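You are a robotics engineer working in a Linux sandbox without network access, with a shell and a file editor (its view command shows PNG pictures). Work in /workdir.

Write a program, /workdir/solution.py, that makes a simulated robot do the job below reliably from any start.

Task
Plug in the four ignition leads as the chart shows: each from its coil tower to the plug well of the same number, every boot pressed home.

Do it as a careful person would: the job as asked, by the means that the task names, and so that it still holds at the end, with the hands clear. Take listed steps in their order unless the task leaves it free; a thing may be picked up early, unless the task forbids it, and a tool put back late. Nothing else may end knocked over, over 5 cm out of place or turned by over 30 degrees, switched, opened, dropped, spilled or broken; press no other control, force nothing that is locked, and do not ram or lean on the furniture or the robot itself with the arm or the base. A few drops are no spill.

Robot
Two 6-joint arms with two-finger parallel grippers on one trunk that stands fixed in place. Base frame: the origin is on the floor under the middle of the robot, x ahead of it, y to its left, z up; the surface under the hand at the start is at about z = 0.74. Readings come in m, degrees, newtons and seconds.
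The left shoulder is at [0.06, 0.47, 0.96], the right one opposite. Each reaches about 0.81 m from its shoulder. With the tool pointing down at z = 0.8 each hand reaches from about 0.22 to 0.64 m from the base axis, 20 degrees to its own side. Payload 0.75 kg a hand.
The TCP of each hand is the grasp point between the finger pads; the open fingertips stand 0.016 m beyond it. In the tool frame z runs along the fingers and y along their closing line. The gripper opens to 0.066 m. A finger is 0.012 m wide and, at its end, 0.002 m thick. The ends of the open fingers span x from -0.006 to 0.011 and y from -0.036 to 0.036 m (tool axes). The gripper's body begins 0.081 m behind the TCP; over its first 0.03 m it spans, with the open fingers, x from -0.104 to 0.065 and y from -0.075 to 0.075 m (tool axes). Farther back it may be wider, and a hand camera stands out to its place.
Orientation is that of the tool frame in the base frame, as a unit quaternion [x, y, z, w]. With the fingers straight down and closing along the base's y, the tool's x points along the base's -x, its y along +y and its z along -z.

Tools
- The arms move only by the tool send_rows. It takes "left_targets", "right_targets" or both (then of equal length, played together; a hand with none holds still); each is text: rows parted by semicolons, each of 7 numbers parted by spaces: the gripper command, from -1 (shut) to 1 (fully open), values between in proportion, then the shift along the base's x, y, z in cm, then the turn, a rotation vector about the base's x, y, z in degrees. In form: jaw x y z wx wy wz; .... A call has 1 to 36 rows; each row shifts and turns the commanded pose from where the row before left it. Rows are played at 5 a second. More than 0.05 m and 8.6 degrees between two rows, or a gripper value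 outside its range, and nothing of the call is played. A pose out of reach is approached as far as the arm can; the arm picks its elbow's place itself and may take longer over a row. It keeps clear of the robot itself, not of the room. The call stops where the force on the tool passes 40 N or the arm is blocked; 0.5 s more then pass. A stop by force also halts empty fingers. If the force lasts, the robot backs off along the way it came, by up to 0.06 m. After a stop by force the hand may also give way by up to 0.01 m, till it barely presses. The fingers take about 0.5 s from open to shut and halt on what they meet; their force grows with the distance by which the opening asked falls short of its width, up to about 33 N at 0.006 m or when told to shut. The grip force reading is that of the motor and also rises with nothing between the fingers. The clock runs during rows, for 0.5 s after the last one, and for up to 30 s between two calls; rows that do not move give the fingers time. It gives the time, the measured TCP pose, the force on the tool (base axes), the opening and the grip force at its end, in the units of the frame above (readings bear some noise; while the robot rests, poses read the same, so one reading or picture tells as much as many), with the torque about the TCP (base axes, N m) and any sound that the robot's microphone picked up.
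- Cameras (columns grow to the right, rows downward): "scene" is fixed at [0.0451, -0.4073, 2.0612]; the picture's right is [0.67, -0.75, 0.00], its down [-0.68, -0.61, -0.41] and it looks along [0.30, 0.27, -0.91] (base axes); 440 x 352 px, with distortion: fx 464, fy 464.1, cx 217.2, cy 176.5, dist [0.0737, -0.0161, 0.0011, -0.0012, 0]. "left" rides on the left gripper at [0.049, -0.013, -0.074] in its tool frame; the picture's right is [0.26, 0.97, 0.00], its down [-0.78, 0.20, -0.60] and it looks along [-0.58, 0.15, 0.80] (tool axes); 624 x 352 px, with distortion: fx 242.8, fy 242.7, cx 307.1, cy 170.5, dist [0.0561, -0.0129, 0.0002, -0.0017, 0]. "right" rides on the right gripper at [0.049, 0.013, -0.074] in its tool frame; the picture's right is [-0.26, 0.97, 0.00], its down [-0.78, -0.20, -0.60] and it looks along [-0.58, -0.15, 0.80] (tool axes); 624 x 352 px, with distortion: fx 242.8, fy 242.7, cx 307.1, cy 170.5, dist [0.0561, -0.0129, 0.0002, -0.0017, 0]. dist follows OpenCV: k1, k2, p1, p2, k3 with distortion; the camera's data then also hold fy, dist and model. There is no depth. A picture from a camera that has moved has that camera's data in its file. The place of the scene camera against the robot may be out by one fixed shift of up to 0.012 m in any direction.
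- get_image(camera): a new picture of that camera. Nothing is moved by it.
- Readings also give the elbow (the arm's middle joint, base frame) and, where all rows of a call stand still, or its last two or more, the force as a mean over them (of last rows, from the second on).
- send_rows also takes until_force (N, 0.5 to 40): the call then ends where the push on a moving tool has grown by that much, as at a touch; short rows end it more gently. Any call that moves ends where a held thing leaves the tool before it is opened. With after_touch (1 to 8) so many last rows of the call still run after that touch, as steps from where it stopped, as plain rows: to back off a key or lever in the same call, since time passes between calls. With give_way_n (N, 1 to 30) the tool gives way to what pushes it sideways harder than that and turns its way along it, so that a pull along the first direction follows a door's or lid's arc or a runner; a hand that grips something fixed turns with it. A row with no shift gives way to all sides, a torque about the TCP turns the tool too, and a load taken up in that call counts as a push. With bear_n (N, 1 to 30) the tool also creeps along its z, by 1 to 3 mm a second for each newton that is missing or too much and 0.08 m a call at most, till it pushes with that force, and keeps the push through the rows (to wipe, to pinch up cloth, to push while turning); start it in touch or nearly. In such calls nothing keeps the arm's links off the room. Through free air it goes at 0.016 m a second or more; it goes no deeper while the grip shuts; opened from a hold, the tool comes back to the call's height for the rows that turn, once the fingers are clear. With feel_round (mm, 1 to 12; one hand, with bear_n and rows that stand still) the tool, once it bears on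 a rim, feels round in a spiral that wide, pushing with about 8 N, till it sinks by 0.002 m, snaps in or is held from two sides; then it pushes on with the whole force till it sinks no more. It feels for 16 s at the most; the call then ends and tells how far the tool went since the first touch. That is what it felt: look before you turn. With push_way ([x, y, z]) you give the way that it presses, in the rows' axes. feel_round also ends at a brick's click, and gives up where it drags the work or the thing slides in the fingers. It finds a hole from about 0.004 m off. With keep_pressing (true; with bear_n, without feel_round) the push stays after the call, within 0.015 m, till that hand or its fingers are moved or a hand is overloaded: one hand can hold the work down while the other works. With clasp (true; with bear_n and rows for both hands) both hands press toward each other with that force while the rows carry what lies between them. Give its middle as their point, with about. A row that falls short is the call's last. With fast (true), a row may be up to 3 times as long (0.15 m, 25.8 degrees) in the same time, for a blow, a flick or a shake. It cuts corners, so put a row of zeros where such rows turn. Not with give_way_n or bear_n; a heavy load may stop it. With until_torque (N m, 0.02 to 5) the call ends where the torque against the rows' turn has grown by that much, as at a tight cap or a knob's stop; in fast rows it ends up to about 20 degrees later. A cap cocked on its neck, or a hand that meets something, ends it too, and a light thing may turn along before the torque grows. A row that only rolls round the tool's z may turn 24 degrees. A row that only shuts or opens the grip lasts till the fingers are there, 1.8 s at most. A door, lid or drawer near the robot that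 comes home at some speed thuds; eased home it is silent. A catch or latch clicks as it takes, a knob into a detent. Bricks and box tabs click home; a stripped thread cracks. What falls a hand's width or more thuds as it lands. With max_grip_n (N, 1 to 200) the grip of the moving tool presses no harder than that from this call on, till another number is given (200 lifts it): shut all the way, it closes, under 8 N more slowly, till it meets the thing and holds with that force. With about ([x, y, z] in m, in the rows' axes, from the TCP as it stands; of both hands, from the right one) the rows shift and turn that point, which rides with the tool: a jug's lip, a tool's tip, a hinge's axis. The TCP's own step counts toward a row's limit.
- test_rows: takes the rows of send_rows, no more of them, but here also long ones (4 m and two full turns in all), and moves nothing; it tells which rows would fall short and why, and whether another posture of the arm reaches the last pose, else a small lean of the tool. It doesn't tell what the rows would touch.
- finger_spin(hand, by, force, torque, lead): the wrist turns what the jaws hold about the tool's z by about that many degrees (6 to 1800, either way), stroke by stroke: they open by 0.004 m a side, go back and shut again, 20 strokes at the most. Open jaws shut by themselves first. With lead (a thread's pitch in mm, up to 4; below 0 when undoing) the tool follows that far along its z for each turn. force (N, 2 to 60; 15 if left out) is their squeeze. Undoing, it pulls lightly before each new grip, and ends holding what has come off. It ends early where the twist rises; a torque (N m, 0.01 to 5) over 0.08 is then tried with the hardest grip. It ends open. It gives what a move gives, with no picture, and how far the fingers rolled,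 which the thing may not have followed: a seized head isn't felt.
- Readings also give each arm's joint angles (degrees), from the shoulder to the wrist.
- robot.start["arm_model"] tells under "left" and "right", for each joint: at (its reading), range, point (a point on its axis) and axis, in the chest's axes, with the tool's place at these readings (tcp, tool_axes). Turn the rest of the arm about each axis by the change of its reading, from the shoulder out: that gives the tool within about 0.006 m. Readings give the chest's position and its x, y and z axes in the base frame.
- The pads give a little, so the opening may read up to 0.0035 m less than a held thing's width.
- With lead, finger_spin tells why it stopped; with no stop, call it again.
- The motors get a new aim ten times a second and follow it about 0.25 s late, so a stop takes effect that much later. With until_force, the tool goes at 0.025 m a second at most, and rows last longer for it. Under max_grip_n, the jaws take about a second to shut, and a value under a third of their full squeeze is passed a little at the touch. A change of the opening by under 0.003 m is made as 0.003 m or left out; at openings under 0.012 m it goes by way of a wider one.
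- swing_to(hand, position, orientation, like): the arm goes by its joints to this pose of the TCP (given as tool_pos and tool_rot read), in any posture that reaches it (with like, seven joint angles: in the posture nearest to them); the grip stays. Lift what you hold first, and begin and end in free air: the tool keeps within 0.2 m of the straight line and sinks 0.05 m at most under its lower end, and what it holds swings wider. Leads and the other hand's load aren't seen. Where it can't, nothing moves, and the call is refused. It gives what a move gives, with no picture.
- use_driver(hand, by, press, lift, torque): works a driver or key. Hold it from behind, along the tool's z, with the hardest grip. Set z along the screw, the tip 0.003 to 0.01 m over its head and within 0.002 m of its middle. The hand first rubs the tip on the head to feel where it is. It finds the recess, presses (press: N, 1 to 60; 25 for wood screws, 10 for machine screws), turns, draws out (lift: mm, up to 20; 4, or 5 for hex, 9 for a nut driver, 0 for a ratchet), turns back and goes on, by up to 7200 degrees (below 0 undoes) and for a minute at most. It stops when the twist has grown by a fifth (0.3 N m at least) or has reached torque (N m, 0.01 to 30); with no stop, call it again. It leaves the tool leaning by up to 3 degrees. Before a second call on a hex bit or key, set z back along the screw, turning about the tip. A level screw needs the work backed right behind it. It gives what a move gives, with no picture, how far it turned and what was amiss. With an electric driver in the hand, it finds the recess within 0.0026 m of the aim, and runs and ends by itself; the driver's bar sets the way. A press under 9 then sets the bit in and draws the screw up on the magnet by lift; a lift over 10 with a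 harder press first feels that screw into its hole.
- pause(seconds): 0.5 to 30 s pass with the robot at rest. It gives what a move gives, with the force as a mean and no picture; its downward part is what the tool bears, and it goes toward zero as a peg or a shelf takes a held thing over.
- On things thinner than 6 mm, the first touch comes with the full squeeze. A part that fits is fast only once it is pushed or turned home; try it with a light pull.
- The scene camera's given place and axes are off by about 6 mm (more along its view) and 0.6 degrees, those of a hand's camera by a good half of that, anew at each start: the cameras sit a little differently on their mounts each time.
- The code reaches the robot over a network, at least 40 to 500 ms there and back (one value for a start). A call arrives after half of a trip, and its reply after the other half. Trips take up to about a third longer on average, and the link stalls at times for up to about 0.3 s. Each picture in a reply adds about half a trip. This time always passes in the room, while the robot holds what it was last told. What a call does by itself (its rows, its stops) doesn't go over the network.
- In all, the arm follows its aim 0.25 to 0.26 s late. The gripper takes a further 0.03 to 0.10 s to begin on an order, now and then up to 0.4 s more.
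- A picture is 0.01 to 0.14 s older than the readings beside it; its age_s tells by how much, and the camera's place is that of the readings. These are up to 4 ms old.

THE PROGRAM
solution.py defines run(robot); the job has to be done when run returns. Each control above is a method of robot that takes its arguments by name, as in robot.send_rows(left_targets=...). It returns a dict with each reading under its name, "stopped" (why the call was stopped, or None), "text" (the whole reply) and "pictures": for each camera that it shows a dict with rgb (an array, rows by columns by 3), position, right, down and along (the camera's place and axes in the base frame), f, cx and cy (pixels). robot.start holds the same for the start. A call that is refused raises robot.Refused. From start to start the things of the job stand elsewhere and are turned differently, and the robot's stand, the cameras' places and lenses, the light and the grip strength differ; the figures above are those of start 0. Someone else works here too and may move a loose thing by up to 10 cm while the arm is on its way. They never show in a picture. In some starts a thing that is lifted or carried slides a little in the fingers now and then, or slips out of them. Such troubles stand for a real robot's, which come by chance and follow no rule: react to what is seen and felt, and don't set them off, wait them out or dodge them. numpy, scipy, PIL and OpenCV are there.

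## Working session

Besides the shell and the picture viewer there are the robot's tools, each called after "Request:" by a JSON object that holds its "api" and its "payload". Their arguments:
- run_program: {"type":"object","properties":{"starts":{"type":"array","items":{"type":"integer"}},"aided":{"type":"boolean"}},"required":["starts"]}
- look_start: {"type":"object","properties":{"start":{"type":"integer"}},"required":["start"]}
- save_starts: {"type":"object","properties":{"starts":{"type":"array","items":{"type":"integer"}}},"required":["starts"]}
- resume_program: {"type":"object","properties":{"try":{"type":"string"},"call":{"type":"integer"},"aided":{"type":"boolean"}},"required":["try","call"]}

Start 0 reads:
t: 0.0
left_tool_pos: [0.2812, 0.0648, 1.045]
left_tool_rot: [0.002, 1.0, 0.008, -0.003]
left_contact_force: [-0.4, 0.5, 0.7]
left_ft_torque: [-0.03, -0.05, -0.02]
left_gripper_width: 0.066
left_grasp_force: 0.0
left_joint angles: [61.4, 21.8, 0.0, 62.8, 0.0, 96.5, 61.1]
left_elbow: [0.1401, 0.3239, 1.2171]
right_tool_pos: [0.3599, -0.2119, 1.0515]
right_tool_rot: [-0.001, 1.0, -0.005, -0.005]
right_contact_force: [-0.4, -0.5, -0.3]
right_ft_torque: [0.07, -0.01, -0.02]
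right_gripper_width: 0.066
right_grasp_force: 0.0
right_joint angles: [40.8, 7.6, 0.0, 82.1, -0.1, 91.2, 40.6]
right_elbow: [0.135, -0.4051, 1.2491]
chest position: [-0.0001, 0.0001, 0.96]
chest axes: [[1.0, 0.0, 0.0], [0.0, 1.0, 0.0], [0.0, 0.0, 1.0]]
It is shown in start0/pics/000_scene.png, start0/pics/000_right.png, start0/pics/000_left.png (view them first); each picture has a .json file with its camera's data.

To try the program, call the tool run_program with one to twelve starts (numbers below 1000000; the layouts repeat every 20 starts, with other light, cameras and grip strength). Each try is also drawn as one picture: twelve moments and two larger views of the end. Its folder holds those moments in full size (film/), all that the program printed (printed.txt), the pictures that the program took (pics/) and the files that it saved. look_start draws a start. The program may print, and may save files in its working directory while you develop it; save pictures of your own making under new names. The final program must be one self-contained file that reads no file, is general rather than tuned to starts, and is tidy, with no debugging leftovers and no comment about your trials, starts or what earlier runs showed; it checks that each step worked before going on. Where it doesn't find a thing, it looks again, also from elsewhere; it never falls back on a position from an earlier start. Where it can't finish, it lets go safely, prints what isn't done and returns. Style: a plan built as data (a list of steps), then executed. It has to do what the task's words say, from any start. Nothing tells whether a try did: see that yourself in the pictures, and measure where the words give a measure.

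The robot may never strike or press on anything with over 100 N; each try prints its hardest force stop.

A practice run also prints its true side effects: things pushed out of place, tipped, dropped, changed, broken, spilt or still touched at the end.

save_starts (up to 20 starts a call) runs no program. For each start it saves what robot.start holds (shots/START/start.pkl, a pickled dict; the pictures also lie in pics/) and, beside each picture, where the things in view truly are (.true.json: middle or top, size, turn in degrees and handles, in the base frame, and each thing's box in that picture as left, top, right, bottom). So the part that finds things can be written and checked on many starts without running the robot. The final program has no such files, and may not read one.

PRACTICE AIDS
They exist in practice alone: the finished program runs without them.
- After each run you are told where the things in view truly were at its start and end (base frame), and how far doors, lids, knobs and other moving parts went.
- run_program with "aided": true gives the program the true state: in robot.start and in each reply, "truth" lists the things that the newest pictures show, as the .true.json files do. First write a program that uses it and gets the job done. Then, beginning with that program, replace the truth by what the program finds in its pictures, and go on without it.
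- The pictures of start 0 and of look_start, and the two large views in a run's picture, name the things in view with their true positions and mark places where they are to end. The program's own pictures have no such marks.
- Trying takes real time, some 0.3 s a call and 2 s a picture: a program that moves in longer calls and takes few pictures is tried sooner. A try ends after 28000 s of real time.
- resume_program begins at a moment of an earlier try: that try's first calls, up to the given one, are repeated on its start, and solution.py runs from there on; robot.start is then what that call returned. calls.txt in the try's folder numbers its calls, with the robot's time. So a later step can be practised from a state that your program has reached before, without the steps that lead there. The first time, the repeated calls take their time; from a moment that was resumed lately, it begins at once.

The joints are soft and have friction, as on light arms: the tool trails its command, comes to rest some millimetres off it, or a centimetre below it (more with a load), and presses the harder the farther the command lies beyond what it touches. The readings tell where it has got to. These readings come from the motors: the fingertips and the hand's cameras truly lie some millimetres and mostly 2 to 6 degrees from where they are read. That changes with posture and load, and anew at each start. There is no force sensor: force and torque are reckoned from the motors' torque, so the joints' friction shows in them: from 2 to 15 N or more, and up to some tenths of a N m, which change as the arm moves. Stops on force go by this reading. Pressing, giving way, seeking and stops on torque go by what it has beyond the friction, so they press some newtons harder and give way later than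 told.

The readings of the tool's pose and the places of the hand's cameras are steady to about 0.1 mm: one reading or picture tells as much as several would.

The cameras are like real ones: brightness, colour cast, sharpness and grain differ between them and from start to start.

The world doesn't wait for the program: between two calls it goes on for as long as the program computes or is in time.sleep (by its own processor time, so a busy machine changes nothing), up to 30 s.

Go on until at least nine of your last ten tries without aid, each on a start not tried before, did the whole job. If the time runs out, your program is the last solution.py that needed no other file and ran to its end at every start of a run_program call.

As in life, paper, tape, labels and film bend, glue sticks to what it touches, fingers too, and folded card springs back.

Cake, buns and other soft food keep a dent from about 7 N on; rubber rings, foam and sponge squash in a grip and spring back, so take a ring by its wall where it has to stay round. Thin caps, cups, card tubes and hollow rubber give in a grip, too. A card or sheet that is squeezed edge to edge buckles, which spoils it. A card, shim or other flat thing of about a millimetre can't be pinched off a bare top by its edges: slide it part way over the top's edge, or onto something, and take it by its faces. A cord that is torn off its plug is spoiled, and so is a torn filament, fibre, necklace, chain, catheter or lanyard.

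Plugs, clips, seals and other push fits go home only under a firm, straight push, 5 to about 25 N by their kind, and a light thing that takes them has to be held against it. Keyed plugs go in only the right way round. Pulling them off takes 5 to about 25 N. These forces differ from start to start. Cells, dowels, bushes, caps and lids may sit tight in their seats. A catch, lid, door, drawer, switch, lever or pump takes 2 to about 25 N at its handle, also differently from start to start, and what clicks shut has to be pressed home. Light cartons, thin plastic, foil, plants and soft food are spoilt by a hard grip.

```bash
cd /workdir; ls -laR . | head -50; cat start0/pics/*.json; nproc; free -g; python3 -V; pip list 2>/dev/null
```

```text
.:
total 16
drwxr-xr-x  4 agent agent 4096 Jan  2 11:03 .
drwxr-xr-x 22 root  root  4096 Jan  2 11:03 ..
drwxr-xr-x  2 agent agent 4096 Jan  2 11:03 pics
drwxr-xr-x  3 agent agent 4096 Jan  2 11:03 start0

./pics:
total 8
drwxr-xr-x 2 agent agent 4096 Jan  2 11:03 .
drwxr-xr-x 4 agent agent 4096 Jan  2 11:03 ..

./start0:
total 12
drwxr-xr-x 3 agent agent 4096 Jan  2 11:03 .
drwxr-xr-x 4 agent agent 4096 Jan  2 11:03 ..
drwxr-xr-x 2 agent agent 4096 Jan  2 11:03 pics

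./start0/pics:
total 940
drwxr-xr-x 2 agent agent   4096 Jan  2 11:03 .
drwxr-xr-x 3 agent agent   4096 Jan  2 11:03 ..
-rw-r--r-- 1 agent agent    277 Jan  1  1970 000_left.json
-rw-r--r-- 1 agent agent 330499 Jan  1  1970 000_left.png
-rw-r--r-- 1 agent agent    279 Jan  1  1970 000_right.json
-rw-r--r-- 1 agent agent 345136 Jan  1  1970 000_right.png
-rw-r--r-- 1 agent agent    277 Jan  1  1970 000_scene.json
-rw-r--r-- 1 agent agent 261777 Jan  1  1970 000_scene.png
{"position": [0.2334, 0.0513, 1.1189], "right": [-0.2521, 0.9675, 0.0169], "down": [0.7813, 0.1932, 0.5934], "along": [0.5709, 0.1629, -0.8047], "f": 242.8, "cx": 307.1, "cy": 170.5, "fy": 242.7, "dist": [0.0561, -0.0129, 0.0002, -0.0017, 0], "model": "radial", "age_s": 0.048}{"position": [0.3119, -0.1987, 1.1257], "right": [0.253, 0.9674, -0.0136], "down": [0.7824, -0.1964, 0.5911], "along": [0.5691, -0.1601, -0.8065], "f": 242.8, "cx": 307.1, "cy": 170.5, "fy": 242.7, "dist": [0.0561, -0.0129, 0.0002, -0.0017, 0], "model": "radial", "age_s": 0.029}{"position": [0.0451, -0.4073, 2.0612], "right": [0.667, -0.7451, 0.0], "down": [-0.6804, -0.6091, -0.4075], "along": [0.3036, 0.2718, -0.9132], "f": 464.0, "cx": 217.2, "cy": 176.5, "fy": 464.1, "dist": [0.0737, -0.0161, 0.0011, -0.0012, 0], "model": "radial", "age_s": 0.093}2
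               total        used        free      shared  buff/cache   available
Mem:               3           0           3           0           0           3
Swap:              0           0           0
Python 3.13.15
```

View /workdir/start0/pics/000_scene.png

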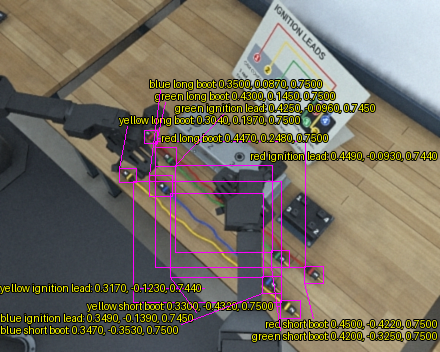

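View /workdir/start0/pics/000_right.png

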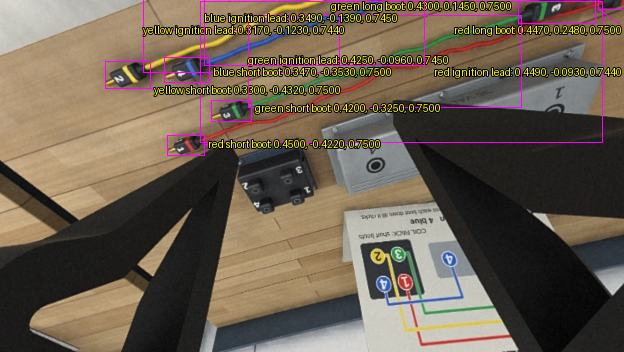

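View /workdir/start0/pics/000_left.png

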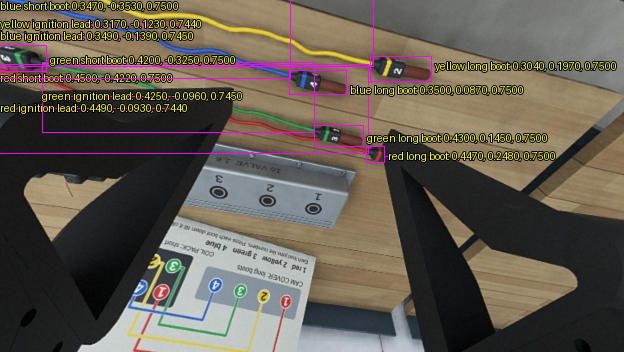

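Request:
{"api": "save_starts", "payload": {"starts": [0,1,2,3,4,5,6,7,8,9,10,11,12,13,14,15,16,17,18,19]}}

```text
shots/0: start.pkl, pics/000_scene.true.json, pics/000_right.true.json, pics/000_left.true.json
shots/1: start.pkl, pics/000_scene.true.json, pics/000_right.true.json, pics/000_left.true.json
shots/2: start.pkl, pics/000_scene.true.json, pics/000_right.true.json, pics/000_left.true.json
shots/3: start.pkl, pics/000_scene.true.json, pics/000_right.true.json, pics/000_left.true.json
shots/4: start.pkl, pics/000_scene.true.json, pics/000_right.true.json, pics/000_left.true.json
shots/5: start.pkl, pics/000_scene.true.json, pics/000_right.true.json, pics/000_left.true.json
shots/6: start.pkl, pics/000_scene.true.json, pics/000_right.true.json, pics/000_left.true.json
shots/7: start.pkl, pics/000_scene.true.json, pics/000_right.true.json, pics/000_left.true.json
shots/8: start.pkl, pics/000_scene.true.json, pics/000_right.true.json, pics/000_left.true.json
shots/9: start.pkl, pics/000_scene.true.json, pics/000_right.true.json, pics/000_left.true.json
shots/10: start.pkl, pics/000_scene.true.json, pics/000_right.true.json, pics/000_left.true.json
shots/11: start.pkl, pics/000_scene.true.json, pics/000_right.true.json, pics/000_left.true.json
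shots/12: start.pkl, pics/000_scene.true.json, pics/000_right.true.json, pics/000_left.true.json
shots/13: start.pkl, pics/000_scene.true.json, pics/000_right.true.json, pics/000_left.true.json
shots/14: start.pkl, pics/000_scene.true.json, pics/000_right.true.json, pics/000_left.true.json
shots/15: start.pkl, pics/000_scene.true.json, pics/000_right.true.json, pics/000_left.true.json
shots/16: start.pkl, pics/000_scene.true.json, pics/000_right.true.json, pics/000_left.true.json
shots/17: start.pkl, pics/000_scene.true.json, pics/000_right.true.json, pics/000_left.true.json
shots/18: start.pkl, pics/000_scene.true.json, pics/000_right.true.json, pics/000_left.true.json
shots/19: start.pkl, pics/000_scene.true.json, pics/000_right.true.json, pics/000_left.true.json
```

Request:
{"api": "look_start", "payload": {"start": 1}}

```text
t: 0.0
left_tool_pos: [0.2837, 0.0492, 1.0548]
left_tool_rot: [0.002, 1.0, 0.007, -0.004]
left_contact_force: [0.3, -0.8, 0.1]
left_ft_torque: [-0.02, -0.04, 0.03]
left_gripper_width: 0.0661
left_grasp_force: 0.0
left_joint angles: [61.9, 25.8, 0.0, 54.6, 0.1, 100.6, 61.7]
left_elbow: [0.1471, 0.3078, 1.204]
right_tool_pos: [0.3677, -0.2635, 1.0638]
right_tool_rot: [-0.002, 1.0, -0.004, -0.008]
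right_contact_force: [0.0, 0.4, -0.1]
right_ft_torque: [0.01, -0.05, 0.0]
right_gripper_width: 0.0661
right_grasp_force: 0.2
right_joint angles: [33.8, 2.8, 0.0, 85.9, 0.1, 92.4, 33.6]
right_elbow: [0.1221, -0.4289, 1.257]
chest position: [0.0, -0.0, 0.96]
chest axes: [[1.0, 0.0, 0.0], [0.0, 1.0, 0.0], [0.0, 0.0, 1.0]]
pictures: runs/002_start1/pics/000_scene.png, runs/002_start1/pics/000_right.png, runs/002_start1/pics/000_left.png
```

```bash
cd /workdir; ls -R shots/0 runs; for c in scene left right; do echo; echo $c; cat shots/0/pics/000_$c.true.json; done; python3 -c "
import pickle
s=pickle.load(open('shots/0/start.pkl','rb'))
for k,v in s.items():
    if k=='pictures':
        for c,p in v.items(): print(c,{a:(b.shape if a=='rgb' else b) for a,b in p.items()})
    else: print(k,repr(v))
"; python3 -c "
import numpy, scipy, cv2, PIL
print(numpy.__version__, scipy.__version__, cv2.__version__, PIL.__version__)
"; python3 -c "import matplotlib"; python3 -c "import mujoco"; python3 -c "import sklearn"; python3 -c "import torch"; which gcc g++ cc
```

```text
runs:
002_start1

runs/002_start1:
pics

runs/002_start1/pics:
000_left.json
000_left.png
000_right.json
000_right.png
000_scene.json
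000_scene.png

shots/0:
pics
start.pkl

shots/0/pics:
000_left.json
000_left.png
000_left.true.json
000_right.json
000_right.png
000_right.true.json
000_scene.json
000_scene.png
000_scene.true.json

scene
{"time_s": 0.0, "things": [{"name": "red ignition lead", "centre": [0.449, -0.093, 0.744], "corners": [[0.447, 0.207, 0.75], [0.45, -0.393, 0.75], [0.45, -0.393, 0.75], [0.447, 0.207, 0.75]], "top_z": 0.75, "box": [155, 141, 305, 267]}, {"name": "red long boot", "centre": [0.447, 0.248, 0.75], "size": [0.021, 0.021, 0.086], "yaw": -91.0, "tilt": 90, "foot_top_z": [0.74, 0.761], "box": [144, 130, 157, 143]}, {"name": "red short boot", "centre": [0.45, -0.422, 0.75], "size": [0.021, 0.021, 0.063], "yaw": 91.0, "tilt": 90, "foot_top_z": [0.74, 0.761], "box": [304, 266, 323, 283]}, {"name": "yellow ignition lead", "centre": [0.317, -0.123, 0.744], "corners": [[0.306, 0.157, 0.751], [0.329, -0.403, 0.75], [0.329, -0.403, 0.75], [0.306, 0.157, 0.751]], "top_z": 0.751, "box": [133, 181, 281, 302]}, {"name": "yellow long boot", "centre": [0.304, 0.197, 0.75], "size": [0.021, 0.021, 0.086], "yaw": -84.0, "tilt": 90, "foot_top_z": [0.74, 0.761], "box": [119, 168, 136, 182]}, {"name": "yellow short boot", "centre": [0.33, -0.432, 0.75], "size": [0.021, 0.021, 0.063], "yaw": -134.0, "tilt": 90, "foot_top_z": [0.74, 0.761], "box": [280, 300, 300, 318]}, {"name": "green ignition lead", "centre": [0.425, -0.096, 0.745], "corners": [[0.429, 0.104, 0.75], [0.421, -0.296, 0.75], [0.421, -0.296, 0.75], [0.429, 0.104, 0.75]], "top_z": 0.75, "box": [175, 165, 272, 252]}, {"name": "green long boot", "centre": [0.43, 0.145, 0.75], "size": [0.021, 0.021, 0.086], "yaw": -92.0, "tilt": 90, "foot_top_z": [0.74, 0.761], "box": [155, 147, 176, 166]}, {"name": "green short boot", "centre": [0.42, -0.325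, 0.75], "size": [0.021, 0.021, 0.063], "yaw": -101.0, "tilt": 90, "foot_top_z": [0.74, 0.761], "box": [271, 250, 289, 267]}, {"name": "blue ignition lead", "centre": [0.349, -0.139, 0.745], "corners": [[0.349, 0.046, 0.75], [0.347, -0.324, 0.75], [0.347, -0.324, 0.75], [0.349, 0.046, 0.75]], "top_z": 0.75, "box": [170, 193, 263, 277]}, {"name": "blue long boot", "centre": [0.35, 0.087, 0.75], "size": [0.021, 0.021, 0.086], "yaw": -93.0, "tilt": 90, "foot_top_z": [0.74, 0.761], "box": [149, 175, 172, 196]}, {"name": "blue short boot", "centre": [0.347, -0.353, 0.75], "size": [0.021, 0.021, 0.063], "yaw": 83.0, "tilt": 90, "foot_top_z": [0.74, 0.761], "box": [262, 276, 281, 293]}]}
left
{"time_s": 0.0, "things": [{"name": "red ignition lead", "centre": [0.449, -0.093, 0.744], "corners": [[0.447, 0.207, 0.75], [0.45, -0.393, 0.75], [0.45, -0.393, 0.75], [0.447, 0.207, 0.75]], "top_z": 0.75, "box": [-30, 64, 368, 153]}, {"name": "red long boot", "centre": [0.447, 0.248, 0.75], "size": [0.021, 0.021, 0.086], "yaw": -91.0, "tilt": 90, "foot_top_z": [0.74, 0.761], "box": [366, 146, 384, 162]}, {"name": "red short boot", "centre": [0.45, -0.422, 0.75], "size": [0.021, 0.021, 0.063], "yaw": 91.0, "tilt": 90, "foot_top_z": [0.74, 0.761], "box": [-33, 57, -25, 71]}, {"name": "yellow ignition lead", "centre": [0.317, -0.123, 0.744], "corners": [[0.306, 0.157, 0.751], [0.329, -0.403, 0.75], [0.329, -0.403, 0.75], [0.306, 0.157, 0.751]], "top_z": 0.751, "box": [-4, -20, 373, 66]}, {"name": "yellow long boot", "centre": [0.304, 0.197, 0.75], "size": [0.021, 0.021, 0.086], "yaw": -84.0, "tilt": 90, "foot_top_z": [0.74, 0.761], "box": [370, 56, 431, 81]}, {"name": "yellow short boot", "centre": [0.33, -0.432, 0.75], "size": [0.021, 0.021, 0.063], "yaw": -134.0, "tilt": 90, "foot_top_z":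 [0.74, 0.761]}, {"name": "green ignition lead", "centre": [0.425, -0.096, 0.745], "corners": [[0.429, 0.104, 0.75], [0.421, -0.296, 0.75], [0.421, -0.296, 0.75], [0.429, 0.104, 0.75]], "top_z": 0.75, "box": [42, 62, 314, 132]}, {"name": "green long boot", "centre": [0.43, 0.145, 0.75], "size": [0.021, 0.021, 0.086], "yaw": -92.0, "tilt": 90, "foot_top_z": [0.74, 0.761], "box": [314, 125, 363, 146]}, {"name": "green short boot", "centre": [0.42, -0.325, 0.75], "size": [0.021, 0.021, 0.063], "yaw": -101.0, "tilt": 90, "foot_top_z": [0.74, 0.761], "box": [-13, 45, 46, 71]}, {"name": "blue ignition lead", "centre": [0.349, -0.139, 0.745], "corners": [[0.349, 0.046, 0.75], [0.347, -0.324, 0.75], [0.347, -0.324, 0.75], [0.349, 0.046, 0.75]], "top_z": 0.75, "box": [-11, -8, 290, 78]}, {"name": "blue long boot", "centre": [0.35, 0.087, 0.75], "size": [0.021, 0.021, 0.086], "yaw": -93.0, "tilt": 90, "foot_top_z": [0.74, 0.761], "box": [289, 70, 346, 94]}, {"name": "blue short boot", "centre": [0.347, -0.353, 0.75], "size": [0.021, 0.021, 0.063], "yaw": 83.0, "tilt": 90, "foot_top_z": [0.74, 0.761], "box": [-33, -20, -6, 3]}]}
right
{"time_s": 0.0, "things": [{"name": "red ignition lead", "centre": [0.449, -0.093, 0.744], "corners": [[0.447, 0.207, 0.75], [0.45, -0.393, 0.75], [0.45, -0.393, 0.75], [0.447, 0.207, 0.75]], "top_z": 0.75, "box": [200, 1, 602, 142]}, {"name": "red long boot", "centre": [0.447, 0.248, 0.75], "size": [0.021, 0.021, 0.086], "yaw": -91.0, "tilt": 90, "foot_top_z": [0.74, 0.761], "box": [598, -18, 643, 9]}, {"name": "red short boot", "centre": [0.45, -0.422, 0.75], "size": [0.021, 0.021, 0.063], "yaw": 91.0, "tilt": 90, "foot_top_z": [0.74, 0.761], "box": [167, 135, 204, 155]}, {"name": "yellow ignition lead", "centre": [0.317, -0.123, 0.744], "corners":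 [[0.306, 0.157, 0.751], [0.329, -0.403, 0.75], [0.329, -0.403, 0.75], [0.306, 0.157, 0.751]], "top_z": 0.751, "box": [143, -16, 339, 72]}, {"name": "yellow long boot", "centre": [0.304, 0.197, 0.75], "size": [0.021, 0.021, 0.086], "yaw": -84.0, "tilt": 90, "foot_top_z": [0.74, 0.761]}, {"name": "yellow short boot", "centre": [0.33, -0.432, 0.75], "size": [0.021, 0.021, 0.063], "yaw": -134.0, "tilt": 90, "foot_top_z": [0.74, 0.761], "box": [105, 61, 150, 88]}, {"name": "green ignition lead", "centre": [0.425, -0.096, 0.745], "corners": [[0.429, 0.104, 0.75], [0.421, -0.296, 0.75], [0.421, -0.296, 0.75], [0.429, 0.104, 0.75]], "top_z": 0.75, "box": [248, 15, 521, 107]}, {"name": "green long boot", "centre": [0.43, 0.145, 0.75], "size": [0.021, 0.021, 0.086], "yaw": -92.0, "tilt": 90, "foot_top_z": [0.74, 0.761], "box": [518, -13, 595, 23]}, {"name": "green short boot", "centre": [0.42, -0.325, 0.75], "size": [0.021, 0.021, 0.063], "yaw": -101.0, "tilt": 90, "foot_top_z": [0.74, 0.761], "box": [211, 100, 251, 121]}, {"name": "blue ignition lead", "centre": [0.349, -0.139, 0.745], "corners": [[0.349, 0.046, 0.75], [0.347, -0.324, 0.75], [0.347, -0.324, 0.75], [0.349, 0.046, 0.75]], "top_z": 0.75, "box": [204, -14, 424, 65]}, {"name": "blue long boot", "centre": [0.35, 0.087, 0.75], "size": [0.021, 0.021, 0.086], "yaw": -93.0, "tilt": 90, "foot_top_z": [0.74, 0.761]}, {"name": "blue short boot", "centre": [0.347, -0.353, 0.75], "size": [0.021, 0.021, 0.063], "yaw": 83.0, "tilt": 90, "foot_top_z": [0.74, 0.761], "box": [164, 57, 209, 82]}]}stopped None
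text 't: 0.0\nleft_tool_pos: [0.2812, 0.0648, 1.045]\nleft_tool_rot: [0.002, 1.0, 0.008, -0.003]\nleft_contact_force: [-0.4, 0.5, 0.7]\nleft_ft_torque: [-0.03, -0.05, -0.02]\nleft_gripper_width: 0.066\nleft_grasp_force: 0.0\nleft_joint angles: [61.4, 21.8, 0.0, 62.8, 0.0, 96.5, 61.1]\nleft_elbow: [0.1401, 0.3239, 1.2171]\nright_tool_pos: [0.3599, -0.2119, 1.0515]\nright_tool_rot: [-0.001, 1.0, -0.005, -0.005]\nright_contact_force: [-0.4, -0.5, -0.3]\nright_ft_torque: [0.07, -0.01, -0.02]\nright_gripper_width: 0.066\nright_grasp_force: 0.0\nright_joint angles: [40.8, 7.6, 0.0, 82.1, -0.1, 91.2, 40.6]\nright_elbow: [0.135, -0.4051, 1.2491]\nchest position: [-0.0001, 0.0001, 0.96]\nchest axes: [[1.0, 0.0, 0.0], [0.0, 1.0, 0.0], [0.0, 0.0, 1.0]]'
t 0.0
left_tool_pos [0.2812, 0.0648, 1.045]
left_tool_rot [0.002, 1.0, 0.008, -0.003]
left_contact_force [-0.4, 0.5, 0.7]
left_ft_torque [-0.03, -0.05, -0.02]
left_gripper_width 0.066
left_grasp_force 0.0
left_joint angles [61.4, 21.8, 0.0, 62.8, 0.0, 96.5, 61.1]
left_elbow [0.1401, 0.3239, 1.2171]
right_tool_pos [0.3599, -0.2119, 1.0515]
right_tool_rot [-0.001, 1.0, -0.005, -0.005]
right_contact_force [-0.4, -0.5, -0.3]
right_ft_torque [0.07, -0.01, -0.02]
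right_gripper_width 0.066
right_grasp_force 0.0
right_joint angles [40.8, 7.6, 0.0, 82.1, -0.1, 91.2, 40.6]
right_elbow [0.135, -0.4051, 1.2491]
chest position [-0.0001, 0.0001, 0.96]
chest axes [[1.0, 0.0, 0.0], [0.0, 1.0, 0.0], [0.0, 0.0, 1.0]]
scene {'position': array([ 0.0451, -0.4073,  2.0612]), 'right': array([ 0.667 , -0.7451,  0.    ]), 'down': array([-0.6804, -0.6091, -0.4075]), 'along': array([ 0.3036,  0.2718, -0.9132]), 'f': 464.0, 'cx': 217.2, 'cy': 176.5, 'fy': 464.1, 'dist': array([ 0.0737, -0.0161,  0.0011, -0.0012,  0.    ]), 'model': 'radial', 'age_s': 0.093, 'rgb': (352, 440, 3)}
right {'position': array([ 0.3119, -0.1987,  1.1257]), 'right': array([ 0.253 ,  0.9674, -0.0136]), 'down': array([ 0.7824, -0.1964,  0.5911]), 'along': array([ 0.5691, -0.1601, -0.8065]), 'f': 242.8, 'cx': 307.1, 'cy': 170.5, 'fy': 242.7, 'dist': array([ 0.0561, -0.0129,  0.0002, -0.0017,  0.    ]), 'model': 'radial', 'age_s': 0.029, 'rgb': (352, 624, 3)}
left {'position': array([0.2334, 0.0513, 1.1189]), 'right': array([-0.2521,  0.9675,  0.0169]), 'down': array([0.7813, 0.1932, 0.5934]), 'along': array([ 0.5709,  0.1629, -0.8047]), 'f': 242.8, 'cx': 307.1, 'cy': 170.5, 'fy': 242.7, 'dist': array([ 0.0561, -0.0129,  0.0002, -0.0017,  0.    ]), 'model': 'radial', 'age_s': 0.048, 'rgb': (352, 624, 3)}
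arm_model {'left': {'at': [61.37, 21.77, 0.0, 62.8, 0.0, 96.45, 61.08], 'range': [[-175.0, 175.0], [-104.0, 70.0], [0.0, 0.0], [2.0, 178.0], [-175.0, 175.0], [-105.0, 126.0], [-175.0, 175.0]], 'point': [[0.06, 0.47, -0.0481], [0.06, 0.47, 0.0], [0.06, 0.47, 0.0], [0.1398, 0.3238, 0.2565], [0.2352, 0.1491, 0.2755], [0.2829, 0.0617, 0.285], [0.282, 0.0633, 0.1802]], 'axis': [[0.0, 0.0, -1.0], [0.8777, 0.4791, 0.0], [0.0, 0.0, 0.0], [0.8777, 0.4791, 0.0], [-0.477, 0.8738, -0.0948], [0.8777, 0.4791, -0.0001], [0.0086, -0.0156, 0.9998]], 'slides': [False, False, False, False, False, False, False], 'tcp': [0.2813, 0.0648, 0.0852], 'tool_axes': [[-1.0, 0.0042, 0.0078], [0.0043, 0.9999, 0.0155], [-0.0078, 0.0156, -0.9998]]}, 'right': {'at': [40.76, 7.62, 0.0, 82.06, -0.09, 91.22, 40.56], 'range': [[-175.0, 175.0], [-104.0, 70.0], [0.0, 0.0], [2.0, 178.0], [-175.0, 175.0], [-105.0, 126.0], [-175.0, 175.0]], 'point': [[0.06, -0.47, -0.048], [0.06, -0.47, 0.0], [0.06, -0.47, 0.0], [0.1348, -0.4055, 0.2895], [0.2863, -0.2749, 0.2906], [0.3621, -0.2096, 0.2912], [0.3609, -0.2108, 0.1864]], 'axis': [[0.0, 0.0, 1.0], [-0.6529, 0.7574, 0.0], [0.0, 0.0, 0.0], [-0.6529, 0.7574, 0.0], [0.7574, 0.6529, 0.0057], [-0.6529, 0.7574, -0.0015], [-0.0108, -0.0113, -0.9999]], 'slides': [False, False, False, False, False, False, False], 'tcp': [0.36, -0.2119, 0.0914], 'tool_axes': [[-0.9999, -0.0026, 0.01], [-0.0027, 0.9999, -0.0113], [-0.01, -0.0113, -0.9999]]}}
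2.3.5 1.16.1 4.12.0 12.3.0Traceback (most recent call last):
  File "<string>", line 1, in <module>
    import matplotlib
ModuleNotFoundError: No module named 'matplotlib'
Traceback (most recent call last):
  File "<string>", line 1, in <module>
    import sklearn
ModuleNotFoundError: No module named 'sklearn'
Traceback (most recent call last):
  File "<string>", line 1, in <module>
    import torch
ModuleNotFoundError: No module named 'torch'
which: no gcc in (/usr/local/sbin:/usr/local/bin:/usr/sbin:/usr/bin:/sbin:/bin)
which: no g++ in (/usr/local/sbin:/usr/local/bin:/usr/sbin:/usr/bin:/sbin:/bin)
which: no cc in (/usr/local/sbin:/usr/local/bin:/usr/sbin:/usr/bin:/sbin:/bin)
```

```bash
cd /workdir; mkdir -p tmp; cat > tmp/m.py <<'E'
import cv2, numpy as np, pickle, sys
def S(i): return pickle.load(open(f'shots/{i}/start.pkl','rb'))
ims=[S(i)['pictures']['scene']['rgb'] for i in range(20)]
print([im.shape for im in ims])
for k in range(2):
    rows=[np.hstack([cv2.resize(ims[k*10+r*4+c] if r*4+c<10 else ims[0]*0,(440,352)) for c in range(4)]) for r in range(3)]
    cv2.imwrite(f'tmp/scenes{k}.png',np.vstack(rows)[:,:,::-1])
s=S(0)
for c in ['scene','left','right']:
    cv2.imwrite(f'tmp/s0_{c}.png',cv2.resize(s['pictures'][c]['rgb'],None,fx=3,fy=3,interpolation=cv2.INTER_CUBIC)[:,:,::-1])
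E
python3 tmp/m.py
```

```text
[(352, 440, 3), (352, 440, 3), (352, 440, 3), (352, 440, 3), (352, 440, 3), (352, 440, 3), (352, 440, 3), (352, 440, 3), (352, 440, 3), (352, 440, 3), (352, 440, 3), (352, 440, 3), (352, 440, 3), (352, 440, 3), (352, 440, 3), (352, 440, 3), (352, 440, 3), (352, 440, 3), (352, 440, 3), (352, 440, 3)]
```

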